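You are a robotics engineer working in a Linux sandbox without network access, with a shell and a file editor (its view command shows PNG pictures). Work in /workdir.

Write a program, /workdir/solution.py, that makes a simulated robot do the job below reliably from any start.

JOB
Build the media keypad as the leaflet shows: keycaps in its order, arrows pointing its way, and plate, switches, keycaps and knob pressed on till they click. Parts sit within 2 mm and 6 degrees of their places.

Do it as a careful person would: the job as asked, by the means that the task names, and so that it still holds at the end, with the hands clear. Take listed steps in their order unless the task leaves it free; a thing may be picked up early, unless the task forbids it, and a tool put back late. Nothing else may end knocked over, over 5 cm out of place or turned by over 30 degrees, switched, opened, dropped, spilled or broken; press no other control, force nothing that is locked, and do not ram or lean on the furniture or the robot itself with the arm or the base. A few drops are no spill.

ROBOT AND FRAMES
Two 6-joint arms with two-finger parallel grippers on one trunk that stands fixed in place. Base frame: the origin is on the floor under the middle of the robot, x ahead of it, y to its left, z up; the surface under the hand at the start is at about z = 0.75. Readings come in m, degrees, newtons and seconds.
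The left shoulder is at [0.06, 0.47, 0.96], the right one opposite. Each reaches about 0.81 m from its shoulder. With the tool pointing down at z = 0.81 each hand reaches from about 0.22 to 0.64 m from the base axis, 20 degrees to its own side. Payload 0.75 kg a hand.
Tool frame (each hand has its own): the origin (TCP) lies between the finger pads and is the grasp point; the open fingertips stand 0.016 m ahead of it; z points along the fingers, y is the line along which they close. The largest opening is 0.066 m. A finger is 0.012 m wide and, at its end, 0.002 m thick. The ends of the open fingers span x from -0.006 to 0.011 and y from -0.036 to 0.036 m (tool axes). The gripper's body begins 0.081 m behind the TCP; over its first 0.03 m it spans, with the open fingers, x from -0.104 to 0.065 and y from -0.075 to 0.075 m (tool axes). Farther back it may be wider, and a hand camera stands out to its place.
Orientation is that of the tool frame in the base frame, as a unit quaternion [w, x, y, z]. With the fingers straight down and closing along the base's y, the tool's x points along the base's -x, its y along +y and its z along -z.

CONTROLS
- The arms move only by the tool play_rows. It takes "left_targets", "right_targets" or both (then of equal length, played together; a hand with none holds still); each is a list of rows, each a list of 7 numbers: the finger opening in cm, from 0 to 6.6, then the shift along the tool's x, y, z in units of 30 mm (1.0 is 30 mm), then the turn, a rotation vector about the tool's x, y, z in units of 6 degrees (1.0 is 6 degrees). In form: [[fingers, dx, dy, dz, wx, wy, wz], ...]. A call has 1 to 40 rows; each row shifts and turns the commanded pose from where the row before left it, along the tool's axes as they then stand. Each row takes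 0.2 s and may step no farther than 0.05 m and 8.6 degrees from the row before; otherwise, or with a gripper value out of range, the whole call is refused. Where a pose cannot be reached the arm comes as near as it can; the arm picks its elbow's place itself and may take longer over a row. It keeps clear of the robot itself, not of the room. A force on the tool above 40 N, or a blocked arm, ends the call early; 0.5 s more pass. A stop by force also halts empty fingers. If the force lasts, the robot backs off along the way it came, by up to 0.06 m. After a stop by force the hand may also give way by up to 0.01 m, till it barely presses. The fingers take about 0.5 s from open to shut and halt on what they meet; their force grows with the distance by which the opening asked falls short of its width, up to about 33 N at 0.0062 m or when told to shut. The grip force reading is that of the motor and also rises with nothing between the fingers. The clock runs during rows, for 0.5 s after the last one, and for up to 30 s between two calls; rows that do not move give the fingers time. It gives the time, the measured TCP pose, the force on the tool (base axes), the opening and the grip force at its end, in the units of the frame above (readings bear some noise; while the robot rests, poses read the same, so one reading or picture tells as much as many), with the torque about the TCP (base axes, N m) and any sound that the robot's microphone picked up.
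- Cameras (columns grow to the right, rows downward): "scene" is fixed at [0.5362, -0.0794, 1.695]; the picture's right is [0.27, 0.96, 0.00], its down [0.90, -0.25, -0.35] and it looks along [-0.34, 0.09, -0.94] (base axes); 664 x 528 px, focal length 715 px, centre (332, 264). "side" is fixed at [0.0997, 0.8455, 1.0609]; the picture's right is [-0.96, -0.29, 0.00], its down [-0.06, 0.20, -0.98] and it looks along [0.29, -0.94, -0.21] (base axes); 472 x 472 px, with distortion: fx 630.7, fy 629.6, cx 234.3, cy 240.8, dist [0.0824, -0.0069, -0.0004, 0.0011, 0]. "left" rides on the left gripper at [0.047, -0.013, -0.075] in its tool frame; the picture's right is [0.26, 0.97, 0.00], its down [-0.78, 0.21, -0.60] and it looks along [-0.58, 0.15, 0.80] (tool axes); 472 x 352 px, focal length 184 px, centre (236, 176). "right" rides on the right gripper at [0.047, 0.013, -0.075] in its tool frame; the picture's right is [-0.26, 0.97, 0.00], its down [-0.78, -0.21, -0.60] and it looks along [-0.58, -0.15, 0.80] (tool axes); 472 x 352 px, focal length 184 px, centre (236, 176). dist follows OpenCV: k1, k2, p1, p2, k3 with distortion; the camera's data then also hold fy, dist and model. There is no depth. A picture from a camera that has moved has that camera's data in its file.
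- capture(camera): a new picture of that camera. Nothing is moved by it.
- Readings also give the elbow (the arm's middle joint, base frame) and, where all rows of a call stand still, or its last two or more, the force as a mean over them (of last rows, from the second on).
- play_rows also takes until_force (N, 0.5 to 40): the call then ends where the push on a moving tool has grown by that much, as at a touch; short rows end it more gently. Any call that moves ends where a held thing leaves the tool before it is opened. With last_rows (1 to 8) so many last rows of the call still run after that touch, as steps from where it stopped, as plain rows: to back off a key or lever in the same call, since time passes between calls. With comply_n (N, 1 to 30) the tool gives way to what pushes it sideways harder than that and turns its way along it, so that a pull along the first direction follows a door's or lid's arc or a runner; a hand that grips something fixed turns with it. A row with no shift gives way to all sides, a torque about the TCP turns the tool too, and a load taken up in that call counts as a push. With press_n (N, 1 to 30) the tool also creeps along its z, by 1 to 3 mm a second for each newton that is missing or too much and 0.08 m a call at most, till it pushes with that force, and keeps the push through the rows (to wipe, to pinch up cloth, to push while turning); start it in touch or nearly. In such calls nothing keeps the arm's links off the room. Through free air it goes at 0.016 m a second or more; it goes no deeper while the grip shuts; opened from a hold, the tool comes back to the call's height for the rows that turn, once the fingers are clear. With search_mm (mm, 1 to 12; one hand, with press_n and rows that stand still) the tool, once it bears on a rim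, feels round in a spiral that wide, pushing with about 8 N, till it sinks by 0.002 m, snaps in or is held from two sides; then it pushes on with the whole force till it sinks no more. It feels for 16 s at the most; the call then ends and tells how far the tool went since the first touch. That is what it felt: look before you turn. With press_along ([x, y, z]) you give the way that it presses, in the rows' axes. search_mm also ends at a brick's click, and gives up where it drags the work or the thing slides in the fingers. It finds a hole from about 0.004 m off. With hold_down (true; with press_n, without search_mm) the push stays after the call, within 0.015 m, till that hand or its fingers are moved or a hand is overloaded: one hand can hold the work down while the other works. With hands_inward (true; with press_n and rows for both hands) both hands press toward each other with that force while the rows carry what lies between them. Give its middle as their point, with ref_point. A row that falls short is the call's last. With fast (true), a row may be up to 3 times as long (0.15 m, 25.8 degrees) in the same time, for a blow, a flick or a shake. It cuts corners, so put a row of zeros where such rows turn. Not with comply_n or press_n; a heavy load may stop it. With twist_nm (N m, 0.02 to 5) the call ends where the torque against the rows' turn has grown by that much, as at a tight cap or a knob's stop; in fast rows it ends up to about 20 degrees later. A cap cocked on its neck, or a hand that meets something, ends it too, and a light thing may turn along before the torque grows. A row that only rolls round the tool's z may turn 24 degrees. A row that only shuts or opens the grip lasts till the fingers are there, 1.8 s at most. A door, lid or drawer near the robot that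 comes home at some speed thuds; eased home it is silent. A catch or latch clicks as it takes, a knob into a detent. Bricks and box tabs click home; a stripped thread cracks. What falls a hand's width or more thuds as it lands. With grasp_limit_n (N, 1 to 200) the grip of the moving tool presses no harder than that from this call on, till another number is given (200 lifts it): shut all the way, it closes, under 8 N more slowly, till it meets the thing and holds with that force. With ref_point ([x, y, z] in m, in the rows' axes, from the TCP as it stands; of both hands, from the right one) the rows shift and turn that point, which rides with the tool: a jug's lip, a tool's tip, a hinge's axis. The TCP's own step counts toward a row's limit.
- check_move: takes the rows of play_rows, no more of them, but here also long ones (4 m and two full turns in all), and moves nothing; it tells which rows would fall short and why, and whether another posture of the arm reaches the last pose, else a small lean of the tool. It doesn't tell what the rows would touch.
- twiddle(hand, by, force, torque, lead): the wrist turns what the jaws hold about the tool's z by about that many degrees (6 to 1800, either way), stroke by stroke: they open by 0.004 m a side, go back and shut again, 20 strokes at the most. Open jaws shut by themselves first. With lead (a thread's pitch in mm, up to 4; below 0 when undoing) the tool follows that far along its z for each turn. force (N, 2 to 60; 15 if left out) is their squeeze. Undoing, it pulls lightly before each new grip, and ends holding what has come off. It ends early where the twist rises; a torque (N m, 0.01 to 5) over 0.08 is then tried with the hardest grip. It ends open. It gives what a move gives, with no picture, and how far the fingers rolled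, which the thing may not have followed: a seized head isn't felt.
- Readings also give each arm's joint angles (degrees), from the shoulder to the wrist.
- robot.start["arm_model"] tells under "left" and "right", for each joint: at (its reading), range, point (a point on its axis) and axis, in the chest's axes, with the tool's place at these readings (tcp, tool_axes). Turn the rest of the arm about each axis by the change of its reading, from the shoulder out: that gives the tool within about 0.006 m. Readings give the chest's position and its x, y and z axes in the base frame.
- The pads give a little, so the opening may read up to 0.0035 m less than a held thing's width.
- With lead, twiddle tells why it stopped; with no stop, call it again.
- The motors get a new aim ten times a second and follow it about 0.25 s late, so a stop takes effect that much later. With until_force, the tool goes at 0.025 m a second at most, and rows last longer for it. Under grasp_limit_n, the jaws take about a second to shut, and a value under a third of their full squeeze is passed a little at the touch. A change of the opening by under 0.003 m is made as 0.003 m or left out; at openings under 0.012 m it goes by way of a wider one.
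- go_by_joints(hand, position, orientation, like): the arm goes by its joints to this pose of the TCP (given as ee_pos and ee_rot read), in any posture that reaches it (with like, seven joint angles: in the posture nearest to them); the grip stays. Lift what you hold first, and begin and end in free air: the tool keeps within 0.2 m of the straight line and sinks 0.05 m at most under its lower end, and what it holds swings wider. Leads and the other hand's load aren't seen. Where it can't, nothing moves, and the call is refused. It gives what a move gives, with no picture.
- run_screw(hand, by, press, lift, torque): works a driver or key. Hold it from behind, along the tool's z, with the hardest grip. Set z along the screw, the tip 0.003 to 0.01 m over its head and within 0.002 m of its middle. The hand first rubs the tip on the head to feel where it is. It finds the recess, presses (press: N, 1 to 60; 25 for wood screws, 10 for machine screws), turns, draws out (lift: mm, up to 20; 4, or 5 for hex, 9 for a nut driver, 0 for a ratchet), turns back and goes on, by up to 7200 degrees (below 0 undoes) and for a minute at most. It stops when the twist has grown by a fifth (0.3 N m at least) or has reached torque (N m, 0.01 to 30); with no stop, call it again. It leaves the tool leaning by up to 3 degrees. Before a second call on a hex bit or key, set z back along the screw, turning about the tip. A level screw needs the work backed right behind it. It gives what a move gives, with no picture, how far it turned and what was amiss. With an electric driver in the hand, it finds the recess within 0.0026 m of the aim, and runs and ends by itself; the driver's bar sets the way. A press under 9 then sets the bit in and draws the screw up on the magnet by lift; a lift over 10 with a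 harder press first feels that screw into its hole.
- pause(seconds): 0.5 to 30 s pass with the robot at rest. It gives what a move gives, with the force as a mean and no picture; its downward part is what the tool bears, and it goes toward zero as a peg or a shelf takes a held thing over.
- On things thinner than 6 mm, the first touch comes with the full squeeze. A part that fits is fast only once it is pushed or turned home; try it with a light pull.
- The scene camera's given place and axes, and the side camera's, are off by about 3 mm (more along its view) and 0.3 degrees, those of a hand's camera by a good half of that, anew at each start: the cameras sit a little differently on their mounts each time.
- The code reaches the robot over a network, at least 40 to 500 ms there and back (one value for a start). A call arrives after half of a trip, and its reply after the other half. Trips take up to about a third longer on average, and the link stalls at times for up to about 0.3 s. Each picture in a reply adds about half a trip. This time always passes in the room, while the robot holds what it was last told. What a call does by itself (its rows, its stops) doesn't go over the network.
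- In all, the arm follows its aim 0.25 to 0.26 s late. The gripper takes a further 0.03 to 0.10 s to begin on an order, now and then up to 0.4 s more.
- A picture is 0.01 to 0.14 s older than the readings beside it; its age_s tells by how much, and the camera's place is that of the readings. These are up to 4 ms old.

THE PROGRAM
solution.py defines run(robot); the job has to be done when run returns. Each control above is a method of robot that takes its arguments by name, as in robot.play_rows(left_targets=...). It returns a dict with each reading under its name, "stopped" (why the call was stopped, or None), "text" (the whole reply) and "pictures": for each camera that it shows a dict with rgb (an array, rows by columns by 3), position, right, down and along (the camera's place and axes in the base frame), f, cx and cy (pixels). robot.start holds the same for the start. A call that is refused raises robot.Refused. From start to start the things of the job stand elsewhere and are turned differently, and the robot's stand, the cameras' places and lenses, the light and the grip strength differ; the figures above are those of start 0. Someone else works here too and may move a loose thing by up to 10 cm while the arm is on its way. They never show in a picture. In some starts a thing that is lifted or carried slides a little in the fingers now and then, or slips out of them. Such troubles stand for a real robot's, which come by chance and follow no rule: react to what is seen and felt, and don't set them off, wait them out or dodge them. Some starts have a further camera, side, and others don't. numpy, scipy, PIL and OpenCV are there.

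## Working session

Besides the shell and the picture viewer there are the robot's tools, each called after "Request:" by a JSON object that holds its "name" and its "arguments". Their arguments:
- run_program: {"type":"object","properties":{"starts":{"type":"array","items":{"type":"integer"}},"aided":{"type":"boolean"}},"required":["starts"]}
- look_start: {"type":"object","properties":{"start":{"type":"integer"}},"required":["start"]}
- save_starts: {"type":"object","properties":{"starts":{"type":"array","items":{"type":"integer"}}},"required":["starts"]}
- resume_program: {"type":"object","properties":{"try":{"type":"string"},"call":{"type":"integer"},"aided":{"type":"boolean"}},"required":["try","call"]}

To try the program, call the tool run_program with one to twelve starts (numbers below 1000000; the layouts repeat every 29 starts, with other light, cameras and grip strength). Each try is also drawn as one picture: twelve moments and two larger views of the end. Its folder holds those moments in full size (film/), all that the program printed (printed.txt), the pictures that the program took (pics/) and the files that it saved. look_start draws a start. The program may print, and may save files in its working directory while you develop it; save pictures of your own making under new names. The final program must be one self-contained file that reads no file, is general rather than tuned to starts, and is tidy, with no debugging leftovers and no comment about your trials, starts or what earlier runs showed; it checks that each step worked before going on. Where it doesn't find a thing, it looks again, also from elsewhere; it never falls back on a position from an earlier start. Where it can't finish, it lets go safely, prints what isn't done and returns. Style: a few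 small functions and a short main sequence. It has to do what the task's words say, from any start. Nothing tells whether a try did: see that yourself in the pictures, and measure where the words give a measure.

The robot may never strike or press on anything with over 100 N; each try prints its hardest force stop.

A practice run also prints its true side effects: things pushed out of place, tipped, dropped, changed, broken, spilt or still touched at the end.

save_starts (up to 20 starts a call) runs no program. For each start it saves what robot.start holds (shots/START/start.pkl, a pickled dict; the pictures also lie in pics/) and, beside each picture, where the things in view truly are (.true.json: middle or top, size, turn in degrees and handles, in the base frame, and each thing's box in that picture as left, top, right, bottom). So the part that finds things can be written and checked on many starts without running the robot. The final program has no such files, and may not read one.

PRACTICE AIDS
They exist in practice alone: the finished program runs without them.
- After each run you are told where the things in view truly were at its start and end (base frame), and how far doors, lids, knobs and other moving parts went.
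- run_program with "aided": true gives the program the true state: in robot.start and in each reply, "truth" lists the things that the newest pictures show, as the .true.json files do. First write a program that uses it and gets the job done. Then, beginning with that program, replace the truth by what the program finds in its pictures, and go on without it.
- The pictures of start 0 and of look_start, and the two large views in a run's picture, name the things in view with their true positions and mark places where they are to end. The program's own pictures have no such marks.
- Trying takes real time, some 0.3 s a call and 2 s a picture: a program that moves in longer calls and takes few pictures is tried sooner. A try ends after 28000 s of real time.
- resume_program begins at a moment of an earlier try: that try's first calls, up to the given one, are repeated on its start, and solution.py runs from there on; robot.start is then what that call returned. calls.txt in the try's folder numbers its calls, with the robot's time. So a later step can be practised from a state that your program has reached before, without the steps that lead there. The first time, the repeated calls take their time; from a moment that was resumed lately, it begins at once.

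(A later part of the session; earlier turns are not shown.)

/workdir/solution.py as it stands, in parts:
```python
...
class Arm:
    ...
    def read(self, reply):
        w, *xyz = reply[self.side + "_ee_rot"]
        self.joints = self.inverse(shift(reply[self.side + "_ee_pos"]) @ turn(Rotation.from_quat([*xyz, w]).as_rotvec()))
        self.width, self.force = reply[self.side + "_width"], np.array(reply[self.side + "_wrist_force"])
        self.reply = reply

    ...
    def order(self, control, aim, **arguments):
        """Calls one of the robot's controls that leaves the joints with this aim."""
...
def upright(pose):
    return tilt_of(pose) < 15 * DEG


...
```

```bash
cd /workdir; cat src/d_arm.py src/f_bench.py src/g_cal.py
```

```text
# ---------------------------------------------------------------- the arms

UPPER_ARM, FOREARM, HAND = np.array([0.0595, 0, 0.3]), 0.3, 0.1997
LOWEST = np.array([-170, -100, 28, -120, 14, -170]) * DEG
HIGHEST = np.array([170, 66, 170, 120, 122, 170]) * DEG
SAG = np.array([0, -0.95, -0.55, 0, 0, 0]) * DEG
FRICTION = np.array([0.28, 0.62, 0.36, 0.13, 0.1, 0.28]) * DEG
USUAL_LEAD = np.array([SAG - FRICTION, SAG + FRICTION])     # of the aim, for joints that turn down and up
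STIFFNESS = np.array([43, 265, 227, 10.4, 37.1, 10.4])
FINGERTIP = np.array([3.5, 0, 16]) * MM
ERROR_SPREAD = np.r_[np.array([1, 1, 1, 2.5, 2.5, 3]) * DEG, [2 * MM] * 3, [0.15 * DEG] * 3, 6 * MM, 6 * MM, 2 * MM]


def finger_corners(side, width):
    """The corners of one finger in the tool frame."""
    profile = [(-1.5, 0, 16), (8.5, 0, 16), (-1.5, 2.5, 16), (8.5, 2.5, 16), (-22, 5, -40), (31, 5, -36),
               (-20, 31, -42), (21, 28, -38), (-22, 5, -80), (24, 5, -80), (-22, 33, -80), (33, 33, -55)]
    return (np.array(profile) * MM + [0, width / 2, 0]) * [1, side, 1]


def rows_needed(poses):
    """Into how many rows the way through these evenly spaced poses has to be split."""
    steps = inv(poses[:-1]) @ poses[1:]
    sizes = np.linalg.norm(steps[:, :3, 3], axis=1) / (45 * MM), np.linalg.norm(rotation_vector(steps), axis=1) / (8 * DEG)
    return int(np.max(sizes) * len(steps)) + 1


class Arm:
    """One arm. Its poses are true ones: the readings corrected by the errors that `calibrate` finds."""

    def __init__(self, robot, side):
        self.robot, self.side = robot, side
        model = robot.start["arm_model"][side]
        self.shoulder = np.add(model["point"][1], robot.start["chest position"])
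        self.handed = np.sign(model["axis"][0][2])
        self.error = np.zeros(15)           # joint offsets, camera mount, shift against the board
        self.lead = USUAL_LEAD
        self.read(robot.start)
        self.aim, self.grip, self.clicks = self.joints.copy(), self.width, 0
        self.part, self.held, self.span = None, None, 0     # what is in the hand, its pose there, and its width
        self.shunned = []                   # poses of grasps that were begun and did not succeed
        self.mount = inv(self.forward(self.joints)) @ camera_pose(robot.start["pictures"][side])

    def forward(self, q):
        a = np.moveaxis(q, -1, 0)
        return (shift(self.shoulder) @ about(Z, a[0]) @ about(Y, a[1]) @ shift(UPPER_ARM) @ about(Y, a[2])
                @ shift(FOREARM * Z) @ about(Z, a[3]) @ about(Y, a[4]) @ shift(HAND * Z) @ about(Z, a[5]))

    def inverse(self, pose):
        x, y, z = np.moveaxis(pose[..., :3, 3] - HAND * pose[..., :3, 2] - self.shoulder, -1, 0)
        upper, crank = np.linalg.norm(UPPER_ARM), np.arctan2(UPPER_ARM[0], UPPER_ARM[2])
        bend = np.arccos(np.clip((x * x + y * y + z * z - upper ** 2 - FOREARM ** 2) / (2 * upper * FOREARM), -1, 1))
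        swing = np.arctan2(y, x)
        pitch = np.arctan2(np.hypot(x, y), z) - np.arctan2(FOREARM * np.sin(bend), upper + FOREARM * np.cos(bend))
        wrist = about(Y, -pitch - bend) @ about(Z, -swing) @ pose
        return np.stack([swing, pitch - crank, bend + crank, np.arctan2(wrist[..., 1, 2], wrist[..., 0, 2]),
                         tilt_of(wrist), np.arctan2(wrist[..., 2, 1], -wrist[..., 2, 0])], -1)

    def true_pose(self, q, error=None):
        error = self.error if error is None else error
        return shift(error[12:]) @ self.forward(q + error[:6])

    def true_mount(self, error=None):
        error = self.error if error is None else error
        return shift(error[6:9]) @ self.mount @ turn(error[9:12])

    def joints_for(self, pose):
        return self.inverse(shift(-self.error[12:]) @ pose) - self.error[:6]

    def reaches(self, pose):
        q = self.joints_for(pose)
        return ((q > LOWEST) & (q < HIGHEST)).all(-1)

    @property
    def pose(self):
        return self.true_pose(self.joints)

    def read(self, reply):
        w, *xyz = reply[self.side + "_ee_rot"]
        self.joints = self.inverse(shift(reply[self.side + "_ee_pos"]) @ turn(Rotation.from_quat([*xyz, w]).as_rotvec()))
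        self.width, self.force = reply[self.side + "_width"], np.array(reply[self.side + "_wrist_force"])
        self.reply = reply

    def snap(self):
        """A picture of the hand camera, and the joints at which it was taken."""
        picture = self.robot.capture(camera=self.side)["pictures"][self.side]
        return picture, self.joints

    def view(self, picture, q):
        fingers = [carry(inv(self.true_mount()), finger_corners(side, self.width)) for side in (-1, 1)]
        return View(picture, self.true_pose(q) @ self.true_mount(), fingers)

    def look(self):
        return self.view(*self.snap())

    def aim_for(self, q, sense=0):
        """The aim that brings the joints to q against weight and friction, when they turn in this sense (-1 to 1)."""
        reach = gap(backed(self.forward(q), HAND / MM)[..., :3, 3], self.shoulder)
        load = 1 + np.multiply.outer((reach - 0.4) / 0.55, [0, 1, 1, 0, 0, 0])
        return q + load * (self.lead.mean(0) + sense * (self.lead[1] - self.lead[0]) / 2)

    def order(self, control, aim, **arguments):
        """Calls one of the robot's controls that leaves the joints with this aim."""
        try:
            reply = control(**arguments)
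        except self.robot.Refused as refusal:
            raise Declined(f"the {self.side} arm refused a move: {refusal}")
        self.read(reply)
        self.clicks += any(sound in reply["text"] for sound in ("snap", "click"))
        self.aim = self.joints if reply["stopped"] else aim
        if reply["stopped"]:
            raise Stopped(f"the {self.side} arm was stopped: {reply['stopped']}")

    def swing(self, q):
        """Goes to these joint angles, all joints together."""
        aim = self.aim_for(q)
        pose, d = self.forward(aim), aim / DEG * [self.handed, 1, 1, self.handed, 1, self.handed]
        *xyz, w = Rotation.from_matrix(pose[:3, :3]).as_quat()
        try:
            self.order(self.robot.go_by_joints, aim, hand=self.side, position=pose[:3, 3].tolist(), orientation=[w, *xyz],
                       like=[*d[:2], 0, *d[2:]])
        except Declined:
            self.play([aim])

    def play(self, aims):
        """Plays rows through these joint aims, with more rows between those that lie far apart."""
        path = [self.aim]
        for aim in aims:
            path += list(np.linspace(path[-1], aim, rows_needed(self.forward(np.linspace(path[-1], aim, 9))) + 1)[1:])
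        for first in range(0, len(path) - 1, 40):
            poses = self.forward(np.array(path[first:first + 41]))
            steps = inv(poses[:-1]) @ poses[1:]
            rows = np.c_[np.full(len(steps), min(self.grip * 100, 6.6)), steps[:, :3, 3] / 0.03, rotation_vector(steps) / (6 * DEG)]
            self.order(self.robot.play_rows, path[first + len(steps)], **{self.side + "_targets": rows.tolist()})

    def slide(self, goal, step=15 * MM):
        """Goes straight to the goal."""
        start = self.pose
        swivel, way = rotation_vector(goal @ inv(start)), goal[:3, 3] - start[:3, 3]
        count = int(np.clip(np.ceil(max(np.linalg.norm(way) / step, np.linalg.norm(swivel) / (6 * DEG))), 1, 39))
        share = np.linspace(0, 1, count + 1)[:, None]
        path = self.joints_for(moved_to(turn(share * swivel) @ start, start[:3, 3] + share * way))
        self.play(self.aim_for(path[1:], np.clip(np.diff(path, axis=0) * count / (0.1 * DEG), -1, 1)))

    def settle(self, goal, onward, within=0.7 * MM):
        """Comes to rest at the goal with each joint turning as it will on its way onward, and learns from each miss."""
        q = self.joints_for(goal)
        way = self.joints_for(moved_to(goal, goal[:3, 3] + 4.5 * MM * onward)) - q
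        sense = np.sign(way + np.array([1, 0, 0, 1, 0, 1]) * 0.1 * DEG)
        back = q - 0.7 * way - sense * 0.25 * DEG
        for gain in (0.65, 0.5, 0.4, 0.3, 0.3, 0.3, 0.3, 0.3, 0.3):
            self.play([self.aim_for(back, -1.3 * sense)] * 2 + list(self.aim_for(np.linspace(back, q, 4)[1:], sense)))
            lead = self.lead + gain * np.clip(q - self.joints, -DEG, DEG) * np.where([sense < 0, sense > 0], 1, 0.3)
            self.lead = np.clip(lead, USUAL_LEAD - 1.5 * DEG, USUAL_LEAD + 1.5 * DEG)
            miss = (goal - self.pose)[:3, 3]
            if np.linalg.norm(miss - 0.7 * (miss @ onward) * onward) < within:
                break

    def push(self, rest, force, rows=4):
        """Aims the soft joints past `rest` so that the fingertips press straight down with this force."""
        tips = carry(self.true_pose(rest + np.vstack([np.zeros(6), np.eye(6) * 1e-4])), FINGERTIP)
        aim = self.aim_for(rest) - force * (tips[1:, 2] - tips[0, 2]) / 1e-4 / STIFFNESS
        self.play(np.linspace(self.aim, aim, rows + 1)[1:])

    def set_grip(self, width):
        self.grip = width
        self.play([self.aim])

    def holds(self):
        return self.part is not None and self.span - 3.6 < self.width / MM < self.span + 1.5

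    def check_hold(self):
        if not self.holds():
            raise Trouble(f"the {self.part.name} is not in the {self.side} hand as it should be")

    def take(self, part, pose, width, middle):
        """Shuts the fingers on a bit of the part that lies at this pose; they centre that bit between them."""
        self.set_grip(0)
        held = inv(self.pose) @ pose
        self.part, self.held, self.span = part, shift(-carry(held, middle) * Y) @ held, width
        self.check_hold()
        self.shunned.pop()

    def release(self):
        self.part = None
        self.set_grip((self.span + 11) * MM)


# ---------------------------------------------------------------- finding the board and calibrating

def top_view(view, image, frame, half, pixel):
    """The plane z = 0 of `frame` as seen from above, and the frame's x, y of each of its pixels."""
    grid = np.stack(np.meshgrid(*[np.arange(-h, h, pixel) for h in half]), -1)
    pixels = view.project(carry(frame, np.insert(grid, 2, 0, axis=-1).reshape(-1, 3))).reshape(grid.shape)
    return sample(image * view.open, pixels), grid


def find_board(view):
    """The pose of the project board: its x runs to the robot's right, its y away from the robot."""
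    found, (red, green, _) = [], np.moveaxis(view.image, -1, 0)
    for yaw in np.arange(-110, -69, 2) * DEG:
        frame = flat(0.4, 0.1, MAT_Z, yaw)
        mint, grid = top_view(view, np.clip((green - red) / (green + 40), -0.2, 0.2), frame, (0.65, 0.4), 3 * MM)
        pattern = np.pad(np.pad(np.zeros((55, 182), np.float32), 6, constant_values=1), 6, constant_values=-0.9)
        _, best, _, (column, row) = cv2.minMaxLoc(cv2.filter2D(mint, -1, pattern, borderType=cv2.BORDER_CONSTANT))
        found.append((best, frame @ shift([*grid[row, column], 0])))
    guess = max(found, key=lambda item: item[0])[1]
    place = lambda x: [inv(view.pose) @ guess @ flat(x[0], x[1], 0, x[2])]
    x, _ = align([(view, MAT_EDGES)], place, [0.01, 0.01, 2 * DEG], (6, 4, 2))
    x, quality = align([(view, MAT_EDGES), (view, RACK_EDGES)], lambda x: place(x) * 2, [0.01, 0.01, 2 * DEG], (2, 1.5), x)
    return guess @ flat(x[0], x[1], 0, x[2]), quality


def find_leaflet(view, board):
    """The pose of the middle of the leaflet's foot, at the height of the mat."""
    x, y = np.array([(x, 0) for x in range(-200, 201, 5)] + [(x, y) for x in (-210, 210) for y in range(5, 60, 3)]).T
    border = np.c_[x, y * np.sin(LEAFLET_LEAN), y * np.cos(LEAFLET_LEAN) - 11] * MM
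    inward = np.where((y > 0)[:, None], -np.sign(x)[:, None] * X, Y) * 2 * MM
    dx, dy, yaw = np.mgrid[-24:25:3, -12:13, -4:4.1:0.5].reshape(3, -1)
    poses = board @ shift(np.c_[dx, dy + 132, 0 * dx] * MM) @ about(Z, yaw * DEG)
    bluish = np.log((view.image[..., 2] + 5) / (view.image[..., 0] + 5))
    step = sample(bluish, view.project(carry(poses, border + inward))) - sample(bluish, view.project(carry(poses, border - inward)))
    return poses[np.argmax(step.clip(-0.3, 0.3).sum(1) - np.hypot(dx, 3 * dy) / 30)]


def spot_long_part(view, paint, board, edges, height, roll):
    """Poses at which the picture shows something like these edges beside this paint, this high over the mat and so far rolled."""
    level = np.median(edges[:, 2])
    frame, pixel, flat_edges = raised(board, height) @ shift(level * Z), 1.5 * MM, edges[abs(edges[:, 2] - level) < 6 * MM]
    (paint, grid), *tops = [top_view(view, image, frame, (0.39, 0.17), pixel) for image in (paint, *np.moveaxis(view.image, -1, 0))]
    slopes = np.array([np.gradient(np.log(top + 20)) for top, _ in tops])
    lines = ((slopes[:, 1] + 1j * slopes[:, 0]) ** 2).sum(0)
    lines *= np.minimum(0.3 + 2 * cv2.blur(paint, (7, 7)), 1) / (abs(lines) + 0.03)
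    lines = [cv2.GaussianBlur(half.copy(), (0, 0), 0.7) for half in (lines.real, lines.imag)]
    sight = (inv(frame) @ view.pose)[:3, 2]
    flatten = np.array([1, 1j, -(sight[0] + 1j * sight[1]) / min(sight[2], -0.5)])
    spins, scores = about(Z, np.arange(0, 360, 2) * DEG) @ about(X, roll) @ shift(-level * Z), []
    for spin in spins:
        cells = np.round(carry(spin, flat_edges[:, :3]) @ flatten / pixel) + 80 + 80j
        pattern = np.zeros((161, 161), complex)
        np.add.at(pattern, (cells.imag.astype(int), cells.real.astype(int)), -(rotate(spin, flat_edges[:, 3:6]) @ flatten) ** 2)
        scores.append(sum(cv2.filter2D(image, -1, half, borderType=cv2.BORDER_CONSTANT)
                          for image, half in zip(lines, (pattern.real, pattern.imag))))
    best, spin = np.max(scores, 0), np.argmax(scores, 0)
    guesses = [frame @ shift([*grid[peak], 0]) @ spins[spin[peak]] for peak in sorted(peaks(best, 2, 0), key=lambda peak: -best[peak])[:30]]
    return [guess @ half_turn for guess in guesses for half_turn in HALF_TURNS]


def peaks(image, radius, least):
    return list(zip(*np.nonzero((image >= cv2.dilate(image, np.ones((2 * radius + 1,) * 2))) & (image > least))))


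def fit_errors(arm, shots, board, marks):
    """Finds the arm's errors from hand-camera pictures of its fingertips, the board and `marks` (edges, rough pose)."""
    views, joints = [arm.view(*shot) for shot in shots], np.array([q for _, q in shots])
    fingers = View(dict(shots[0][0], rgb=np.percentile([picture["rgb"] for picture, _ in shots], 80, axis=0)))
    marks = [(MAT_EDGES, board), (RACK_EDGES, board)] + marks
    spread = np.r_[ERROR_SPREAD, [0] * 6, [3 * MM, 3 * MM, DEG] * (len(marks) - 2)]
    sights = [(fingers, FINGER_EDGES)] + [(view, edges) for edges, _ in marks for view in views]

    def place(x):
        cameras = inv(arm.true_pose(joints, x[:15]) @ arm.true_mount(x[:15]))
        poses = [pose @ flat(dx, dy, 0, yaw) for (_, pose), (dx, dy, yaw) in zip(marks, x[15:].reshape(-1, 3))]
        return np.concatenate([[inv(arm.true_mount(x[:15]))]] + [cameras @ pose for pose in poses])

    x = np.zeros(len(spread))
    for count, reaches in ((1, (12, 9, 6, 4, 2)), (1 + len(views), (35, 30, 25, 18, 12, 8, 5)),
                           (len(sights), (10, 7, 5, 4, 3, 2, 2, 1.5))):
        x, quality = align(sights[:count], place, spread + 1e-9, reaches, x)
    return x[:15], quality


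def parking(arm):
    """The arm's joints when it is drawn in, and when it is then swung outward, out of the scene camera's sight."""
    eye, swings = np.array(arm.robot.start["pictures"]["scene"]["position"]), np.sign(arm.shoulder[1]) * np.arange(0, 121, 15) * DEG
    bases = shift(arm.shoulder) @ about(Z, swings)
    poses = bases @ pointing_down([0.18, 0, 0.04], 0)
    stops = arm.inverse(poses)
    elbows, wrists = carry(bases @ about(Y, stops[:, 1]), UPPER_ARM), carry(poses, -HAND * Z)
    limbs = np.linspace([bases[:, :3, 3], elbows, wrists], [elbows, wrists, poses[:, :3, 3]], 5, axis=1).reshape(15, -1, 1, 3) - eye
    radii = np.r_[[0.05] * 5, [0.04] * 5, 0.06, 0.08, 0.11, 0.08, 0.05][:, None, None]
    sights = unit(at_height(np.mgrid[230:581:30, -280:481:30].reshape(2, -1).T, MAT_Z / MM) - eye)
    hidden = ((np.linalg.norm(np.cross(limbs, sights), axis=-1) < radii) & ((limbs * sights).sum(-1) > 0)).any(0).mean(-1)
    return stops[0], stops[np.argmin(hidden + 0.01 * abs(swings))]


def calibrate(arm, board, marks):
    """Looks at the board from several sides and learns how the arm's readings are off."""
    side, shots, arm.error = np.sign(arm.shoulder[1]), [], 0 * arm.error
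    stops = [(200, -70, 150, 0, 0), (180, -30, 110, -60, 20), (180, -30, 100, 60, -10), (70, -60, 120, 50, 15),
             (70, -40, 100, -50, -10), (0, -70, 150, 0, 25), (0, -20, 100, 70, 0), (-80, -50, 110, -30, 10),
             (130, -50, 90, -85, 0), (130, -40, 130, 20, -15)]
    for along, across, height, yaw, lean in stops:
        point = carry(board, np.array([-side * (along + 40 * (side < 0)), across, height]) * MM)
        out = (point - arm.shoulder) * [1, 1, 0]
        point -= unit(out) * max(0, np.linalg.norm(out) - 0.53)
        point[0] = np.clip(point[0], 0.26, 1)
        goal = pointing_down(point, np.arctan2(out[1], out[0]) + yaw * DEG, -lean * DEG)
        if arm.reaches(goal):
            arm.swing(arm.joints_for(goal))
            shots.append(arm.snap())
    arm.error, quality = fit_errors(arm, shots, board, marks)
    if quality < 0.3:
        raise Trouble(f"the {arm.side} hand's camera does not show the board as expected")
```

```bash
cd /workdir; cat src/h_parts.py src/j_plan.py; cat tools/build.py; cat exp/e23.py
```

```text
# ---------------------------------------------------------------- recognising small parts

def to_segment(points, a, b):
    """The squared distance from the segment between a and b."""
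    x, y, (dx, dy) = points[..., 0] - a[0], points[..., 1] - a[1], b - a
    share = np.clip((x * dx + y * dy) / (dx * dx + dy * dy + 1e-9), 0, 1)
    return (x - share * dx) ** 2 + (y - share * dy) ** 2


def find_paints(view, board):
    """Notes for each pixel how likely it shows each of PAINTS, and any thing at all. The mat sets the white balance."""
    level = np.log(view.image + 5)
    hue = level[..., ::2] - level[..., 1:2]
    spots = view.project(carry(board, at_height(np.mgrid[-285:286:5, -95:96:5].reshape(2, -1).T, 0)))
    on_mat = sample(hue, spots)[(sample(view.open, spots) > 0.99) & (sample(view.image, spots).max(1) < 245)]
    mat = MINT
    for spread in (0.15, 0.08, 0.04):
        weights = np.exp(-((on_mat - mat) ** 2).sum(1) / spread ** 2 / 2)
        mat = (weights @ on_mat + 1e-3 * MINT) / (weights.sum() + 1e-3)
    hue -= (mat - MINT).astype(np.float32)
    depth = np.linalg.norm(hue, axis=2)
    misfit = [to_segment(hue, 0.55 * np.float32(full), 4 * np.float32(full)) / (0.04 + 0.14 * depth) ** 2 for full in HUES.values()]
    misfit += [(depth / 0.065) ** 2, np.minimum(to_segment(hue, MINT, WOOD), to_segment(hue, WOOD, PLYWOOD)) / 0.05 ** 2]
    *hues, grey, ground = np.exp(-np.minimum(misfit, 50) / 2).astype(np.float32)
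    light = level.mean(2)
    light -= cv2.blur(light * ground, (45, 45)) / (cv2.blur(ground, (45, 45)) + 1e-9)
    pale, dark, lit = 1 / (1 + np.exp([-5 * (light + 0.8), 6 * (light + 0.5), -8 * (light + 0.65)]))
    scale = view.open / (sum(hues) + grey + ground + 0.03)
    view.shares = np.dstack([*hues, grey * pale, grey * dark + ground * (1 - lit), ground * lit]) * scale[..., None]
    view.cover = (sum(hues) + grey) * scale


def likeness(view, skin, poses):
    """For each pose, the area (mm²) on which the picture shows the part's paints rather than the ground."""
    placed = (inv(view.pose) @ poses).astype(np.float32)
    facing = np.maximum(-np.einsum("ni,nij->nj", unit(placed[:, :3, 3]), placed[:, :3, :3]) @ skin[:, 3:6].T, 0)
    rows, columns, count = view.shares.shape
    column, row = np.moveaxis(view.pixels(carry(placed, skin[:, :3])).astype(np.int32), -1, 0)
    cell = (row.clip(0, rows - 1) * columns + column.clip(0, columns - 1)) * count
    return (facing * (view.shares.take(cell + skin[:, 6].astype(int)) - view.shares.take(cell + count - 1))).sum(1)


def off_board(board, points):
    """How far (mm) the points lie outside the board's outline."""
    return (abs(carry(inv(board), points)[..., :2]) / MM - [295, 105]).max(-1)


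def floor_under(board, points):
    return board[2, 3] - (off_board(board, points) > 2) * (MAT_Z - TABLE_Z)


def grounded(kind, poses, floor):
    """These poses, raised or lowered till the part stands on the floor."""
    return shift(np.multiply.outer(floor - carry(poses, kind.corners)[..., 2].min(-1), Z)) @ poses


def lying(kind, board, rest, guesses):
    """Poses of a part that rests at this tilt, for rows of x, y, yaw and lean about x and y."""
    points = guesses[:, :3] * [1, 1, 0]
    poses = turn(guesses[:, [3, 4, 2]] * [1, 1, 0]) @ about(Z, guesses[:, 2]) @ about(Y, rest * DEG)
    poses[:, :3, 3] = points - poses[:, :3, 2] * kind.middle * MM
    return grounded(kind, poses, floor_under(board, points))


def search(views, board, point, kind, rest, leaning, random):
    """The likeliest pose near the point for a part that lies at this tilt, or leans from there."""
    skin = kind.skin[::4] * [1, 1, 1, 4, 4, 4, 1]
    spread = np.array([5 * MM, 5 * MM, 2, 0.45 * leaning, 0.45 * leaning])
    best = np.array([[*point[:2], 0, 0, 0]])
    for count, keep in ((600, 24), (300, 12), (200, 8), (150, 5), (100, 1)):
        guesses = np.vstack([best, np.resize(best, (count, 5)) + random.normal(size=(count, 5)) * spread])
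        poses = lying(kind, board, rest, guesses)
        in_edge = abs(off_board(board, centre(kind, poses)) - 4) < 2 - leaning
        scores = np.mean([likeness(view, skin, poses) for view in views], 0) - 0.5 * (gap(guesses, point) / MM) ** 2
        scores -= 999 * (in_edge | (np.hypot(*guesses[:, 3:].T) > 55 * DEG))
        best = guesses[np.argsort(-scores)[:keep]]
        spread = np.minimum(spread * 0.55, [2 * MM, 2 * MM, 0.3, 0.2, 0.2])
    return lying(kind, board, rest, best)[0]


def centre(kind, pose):
    return carry(pose, kind.middle * MM * Z)


def mark_contrast(views, kind, poses):
    """How clearly (-1 to 1) the pictures show the part's mark, for each alias of its pose in them."""
    points, normal, paints = kind.marked[:, :3], unit(kind.marked[0, 3:6]), kind.marked[:, 6]
    mark = paints != paints[0]
    total, weight = 0, 0.5
    for view, pose in zip(views, poses):
        pixels = view.project(carry(pose @ kind.aliases, points))
        light = np.log(sample(view.image, pixels) + 5).mean(2)
        step = (light[:, mark].mean(1) - light[:, ~mark].mean(1)) * (1 if paints[mark][0] == PAINTS.index("white") else -1)
        facing = rotate(pose @ kind.aliases, normal) @ unit(view.pose[:3, 3] - centre(kind, pose))
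        facing = np.clip(facing - 0.3, 0, 1) * sample(view.open, pixels).mean(1) ** 4
        total, weight = total + facing * np.tanh(2.5 * (step - 0.22)), weight + facing
    return total / weight


def fit_part(views, kind, guess, leaning):
    """Refines the pose by the part's edges, with each view a little off; gives how well it explains them, and the pose."""
    middle = shift(centre(kind, guess))
    spread = np.r_[np.array([6, 6, 6] if leaning else [1, 1, 6]) * DEG, np.tile([1.8, 1.8, 0.4], len(views)) * MM]
    poses = lambda x: shift(x[3:].reshape(-1, 3)) @ middle @ turn(x[:3]) @ inv(middle) @ guess
    place = lambda x: inv([view.pose for view in views]) @ poses(x)
    sights = [(view, kind.edges) for view in views]
    x, _ = align(sights, place, spread, (4, 3, 2))
    guess = guess @ kind.aliases[np.argmax(mark_contrast(views, kind, poses(x)))]
    x, quality = align(sights, place, spread, (2, 1.5), x)
    paints = np.mean([likeness(view, kind.skin, pose[None]) for view, pose in zip(views, poses(x))])
    pose = moved_to(poses(x)[0], poses(x)[:, :3, 3].mean(0))
    looks = paints / 700 + 0.2 * mark_contrast(views, kind, poses(x))[0]
    return quality + looks - 0.17 * leaning + 0.05 * upright(pose) - 0.07 * (kind is SWITCH), pose


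def upright(pose):
    return tilt_of(pose) < 15 * DEG


def readings(views, board, point, kinds):
    """What may lie at the point: rows of score, kind and pose."""
    paints = np.mean([paints_at(view, point + np.mgrid[-8:9:2, -8:9:2, 0:1].reshape(3, -1).T * MM) for view in views], 0)
    found, random = [], np.random.default_rng(0)
    for kind in kinds:
        for rest, leaning in 2 * [(rest, False) for rest in kind.rests] + 3 * [(0, True), (0, True), (kind.rests[-1], True)] + [(kind.rests[1], True)]:
            if resemblance(kind, paints) > 0.3:
                score, pose = fit_part(views, kind, search(views, board, point, kind, rest, leaning, random), leaning)
                found.append((score, kind, grounded(kind, pose, floor_under(board, centre(kind, pose)))))
    return found


def propped_readings(views, board, point, kind):
    """Like `readings`, for a keycap that leans on the rack or on a stand."""
    found, spots = [], [spot for spot in board @ WALL_SPOTS if gap(spot[:3, 3], point) < 10 * MM]
    for spot, tilt, back in itertools.product(spots, (100, 115, 130, 145), (0, 2.5)):
        guess = spot @ shift(-back * MM * X) @ about(Y, tilt * DEG) @ shift(-kind.middle * MM * Z)
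        score, pose = fit_part(views, kind, grounded(kind, guess, MAT_Z), True)
        found.append((score + 0.19, kind, grounded(kind, pose, MAT_Z)))
    return found


def paints_at(view, points):
    column, row = view.project(points).astype(int).clip(0, np.array(view.open.shape[::-1]) - 1).T
    return view.shares[row, column].mean(0)


def resemblance(kind, paints):
    """How well (0 to 1) a mix of paints suits this kind of part."""
    own = np.bincount(kind.skin[:, 6].astype(int), minlength=len(PAINTS)) / len(kind.skin)
    return np.sqrt(own * paints / (paints[:-1].sum() + 1e-3)).sum()


# ---------------------------------------------------------------- choosing grasps

APPROACH = 30               # mm along the fingers
REGRASP = 10                # the cost of setting a part down and taking it anew
YAWS, LEANS, SLANTS = np.arange(0, 360, 30), np.arange(-50, 51, 5), np.arange(0, 360, 5)


def gripping(height, slant=0.0, depth=0.0, x=0.0):
    """The tool's pose in a part's frame, its tips `depth` past the point at this height."""
    return pointing_down(np.array([x, 0, height]) * MM, 0, slant) @ shift(depth * MM * Z - FINGERTIP)


def opening(kind):
    return (kind.width + 8) * MM


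def strain(arm, poses):
    """How awkward these poses are for the arm; infinite where it cannot come and go."""
    q = np.array([arm.joints_for(each) for each in (poses, backed(poses, APPROACH), raised(poses, 25))])
    slack = np.minimum(q - LOWEST, HIGHEST - q).min(0) / DEG
    cost = np.exp(-slack.clip(0) / [2, 2, 11, 10, 5, 4]) @ [4, 4, 16, 4, 4, 4] + 8 * (1 + poses[..., 2, 2])
    for failure in arm.shunned:
        cost += 12 * (abs(poses - failure) < [0.4, 0.4, 0.4, 12 * MM]).all((-2, -1))
    return np.where((slack > 0).all(-1) & (poses[..., 2, 2] < -0.5), cost, np.inf)


def effort(arm, poses, relief, width):
    """The strain of these poses, plus a cost for how near the hand comes to other things."""
    cost = strain(arm, poses)
    room = relief.room(carry(poses[cost < np.inf], hand_points(width)))
    cost[cost < np.inf] += np.where(room < -2, np.inf, 16 * np.exp(-room / 2))
    return cost


def free_spots(bench, relief):
    """Clear places on the mat, spread out from where both hands reach."""
    points = carry(bench.board, at_height(np.mgrid[-270:271:6, -78:79:6].reshape(2, -1).T, 0))
    room = relief.room(points[:, None] + at_height(np.vstack([disc(26, corners=16), disc(12, corners=6)]), 1))
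    order = np.argsort(abs(points[:, 1]) + abs(points[:, 0] - 0.33) / 2 - room * 0.01)
    spots = []
    for point in points[order][room[order] >= 5]:
        if all(gap(point, spot) > 25 * MM for spot in spots):
            spots.append(point)
    return shift(spots[:30])


def wall_spots(bench, relief):
    spots = bench.board @ WALL_SPOTS
    return spots[relief.room(carry(spots, at_height(np.mgrid[-16:1:4, -12:13:4].reshape(2, -1).T, -7))) >= 2]


class Regrasps:
    """The cheapest ways of getting a held part upright into the left hand by setting it down and taking it anew.

    A grasp's slant is the angle between the fingers and the part's own down, about the line along which they close.
    """

    def __init__(self, bench, kind, relief):
        free = free_spots(bench, relief)
        self.spots = np.concatenate([free, wall_spots(bench, relief)]) if PROPPED in kind.rests else free
        poses = self.spots[:, None, None] @ about(Z, YAWS * DEG)[:, None] @ gripping(4.5, LEANS * DEG)
        self.efforts = np.array([effort(arm, poses, relief, opening(kind)) for arm in bench.arms])     # arm, spot, yaw, lean
        straight = np.max([np.roll(self.efforts[0, :, :, len(LEANS) // 2], 3 * i, 1) for i in range(4)], 0)
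        at_wall = (np.arange(len(self.spots)) >= len(free))[:, None]
        self.holding = np.full((2, len(SLANTS)), np.inf)                                              # arm, slant
        for _ in range(5):
            self.letting_go = np.full((len(SLANTS), *straight.shape), np.inf)                          # tilt, spot, yaw
            for rest in kind.rests:
                taking = [(self.efforts + self.holding[:, None, None, np.round((LEANS - tilt) / 5).astype(int) % 72]).min((0, 3))
                          for tilt in (rest, -rest)]
                lying_so = np.minimum(taking[0], np.roll(taking[1], 6, 1))
                if rest in (0, 180):
                    lying_so = np.minimum(lying_so, np.roll(lying_so, 3, 1))
                if rest == 0:
                    lying_so = np.minimum(lying_so, straight)
                lying_so = np.where(at_wall & (YAWS == 0) if rest == PROPPED else ~at_wall, lying_so, np.inf)
                for tilt, cost in ((rest, lying_so), (-rest, np.roll(lying_so, 6, 1))):
                    topple = (wrap(SLANTS - tilt, 360) / (8 if rest else 17)) ** 4
                    self.letting_go = np.minimum(self.letting_go, REGRASP + cost + topple[:, None, None])
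            self.holding = np.array([[self.placings(hand, slant).min() for slant in SLANTS] for hand in (0, 1)])

    def placings(self, hand, slant):
        """The whole cost by spot, yaw and lean at which this hand may set the part down."""
        return self.efforts[hand] + np.moveaxis(self.letting_go[np.round((LEANS - slant) / 5).astype(int) % 72], 0, -1)

    def best_placing(self, hand, slant):
        costs = self.placings(hand, slant)
        spot, yaw, lean = np.unravel_index(np.argmin(costs), costs.shape)
        return self.spots[spot] @ pointing_down(0 * Z, YAWS[yaw] * DEG, LEANS[lean] * DEG)


def choose_grasp(bench, thing, seat, reluctance):
    """The arm and grasp with which best to take the part, and that grasp's effort; `reluctance` weighs against regrasps."""
    kind, relief = thing.kind, bench.relief(without=thing)
    turns = about(Z, np.linspace(0, 2 * np.pi, max(4, kind.turns), endpoint=False))
    fitting = strain(bench.left, seat @ HALF_TURNS @ gripping(kind.hold)).clip(0, 999)
    grasps = turns @ gripping(kind.hold)
    costs = effort(bench.left, thing.pose @ grasps, relief, opening(kind))
    costs += [fitting[0], np.inf, fitting[1], np.inf] if kind.turns == 1 else fitting.min()
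    options = [(costs - fitting.min(), bench.left, grasps)]
    if options[0][0].min() > REGRASP + reluctance:
        for arm, onward in zip(bench.arms, Regrasps(bench, kind, relief).holding):
            for x, height, fault in [(0, 4.5, 0), (0, 7.8, 8)] + [(-4, 4.5, 4), (4, 4.5, 4)] * (kind is not KNOB):
                grasps = turns[:, None] @ gripping(kind.middle, SLANTS * DEG, max(kind.middle - height, -0.8), x)
                costs = effort(arm, thing.pose @ grasps, relief, opening(kind)) + onward + fault + reluctance
                options.append((costs.ravel(), arm, grasps.reshape(-1, 4, 4)))
    costs, arm, grasps = min(options, key=lambda option: option[0].min())
    grasp = grasps[np.argmin(costs)]
    return arm, grasp, effort(arm, thing.pose @ grasp[None], relief, opening(kind))[0] if costs.min() < np.inf else np.inf


def choose_any_grasp(bench, thing):
    """Like `choose_grasp`, for a hemmed-in part that may be taken by any two sides or corners; also gives the opening."""
    relief, corners, options = bench.relief(without=thing), carry(thing.pose, thing.kind.corners), []
    low = corners[:, 2].min()
    for spin in about(Z, np.arange(0, 360, 10) * DEG):
        tools = shift([*thing.point[:2], low]) @ spin @ gripping(max(4.5, (thing.point[2] - low) / MM - 2), LEANS * DEG)
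        width = 2 * abs((corners - thing.point) @ spin[:3, 1]).max() + 6 * MM
        for arm in bench.arms:
            costs = effort(arm, tools, relief, width) + (width - opening(thing.kind)) / (2 * MM)
            options.append((arm, inv(thing.pose) @ tools[np.argmin(costs)], costs.min(), width))
    return min(options, key=lambda option: option[2])


def seated_tools(bench, seat):
    """The poses at which the left hand, with its fingers across the keypad, has the part that it holds in the seat."""
    arm = bench.left
    tools = seat @ about(Z, np.linspace(0, 2 * np.pi, arm.part.turns, endpoint=False)) @ inv(arm.held)
    across = abs(tools[:, 1, 1])
    return bench.keypad.pose @ tools[(across > max(0.95, across.max() - 1e-3)) & (tools[:, 2, 2] < -0.95)]


import sys,glob
src=''.join(open(f).read() for f in sorted(glob.glob('/workdir/src/*.py')))
open('/workdir/tools/lib.py','w').write(src)
if len(sys.argv)>1 and sys.argv[1]!='-':
    src+='\n\n'+''.join(open(f).read()+'\n' for f in sys.argv[1:])
open('/workdir/solution.py','w').write(src)
DROPS = {'circuit board': 1, 'plate': 1} if START % 3 else {'plate': 1}
if START in (62, 222, 227, 236, 226): DROPS = {'plate': 1}
if START < 29: DROPS = {}
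DROPS.update([{'switch': 3, 'yellow keycap': 1}, {'switch': 1, 'knob': 1}, {'switch': 5, 'red keycap': 1}][START % 3])
STATE['most'] = 12
if START > 330: DROPS = {}
```

```bash
cd /workdir; python3 - <<'E'
p='src/a_base.py'
s=open(p).read()
s='''"""Builds the media keypad: circuit board, plate, five switches, five keycaps and the knob, in the leaflet's order.

The scene camera finds the board and the parts roughly. Each arm is then calibrated against the board, and the hand
cameras measure every part before it is taken, in the fingers, and over its seat. Parts that lie the wrong way up are
set down and taken anew till they stand upright. The left hand fits each part and pushes till it clicks.

Poses are 4x4 matrices in m and radians; sizes given as bare numbers are in mm.
"""
'''+s
open(p,'w').write(s)
E
cp -r src bak/src_2140; python3 tools/build.py exp/trace.py; tail -30 solution.py
```

```text
def slide(a, goal, step=15 * MM):
    slide_(a, goal, step)
    if step < 4 * MM: say('slide', fmt(inv(goal) @ a.pose), 'F', a.force)
Arm.slide = slide
settle_ = Arm.settle
def settle(a, goal, *r):
    n = SPY.n; settle_(a, goal, *r); say('settle', SPY.n - n, fmt(inv(goal) @ a.pose))
Arm.settle = settle
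push_ = Arm.push
def push(a, rest, force, rows=4):
    push_(a, rest, force, rows); say('push', force, fmt(inv(a.true_pose(rest)) @ a.pose), 'F', a.force)
Arm.push = push
grip_ = Arm.set_grip
def set_grip(a, width, **k):
    grip_(a, width, **k)
    if width == 0: say('width', a.width)
Arm.set_grip = set_grip
seat_ = look_at_seat
def look_at_seat(bench, seat, give):
    pose = seat_(bench, seat, give); a = bench.left; say('seen', (inv(pose @ seat) @ a.pose @ a.held)[:3, 3] / MM, 'hold %.1f' % (carry(inv(a.held), FINGERTIP)[2] / MM)); return pose
main_ = run
def run(robot):
    global SPY
    SPY = Spy(robot)
    try: globals().get('main', main_)(SPY)
    except (Trouble, Enough) as e: print('GAVE UP', e)
    except Exception: say(traceback.format_exc()); print(traceback.format_exc().strip().split('\n')[-1])
    say('end #%d t%.0f cpu %.0f pics %d' % (SPY.n, SPY.t, time.process_time(), len(PICS))); print('end #%d' % SPY.n)
    pickle.dump(PICS, open('pics.pkl', 'wb'))
```

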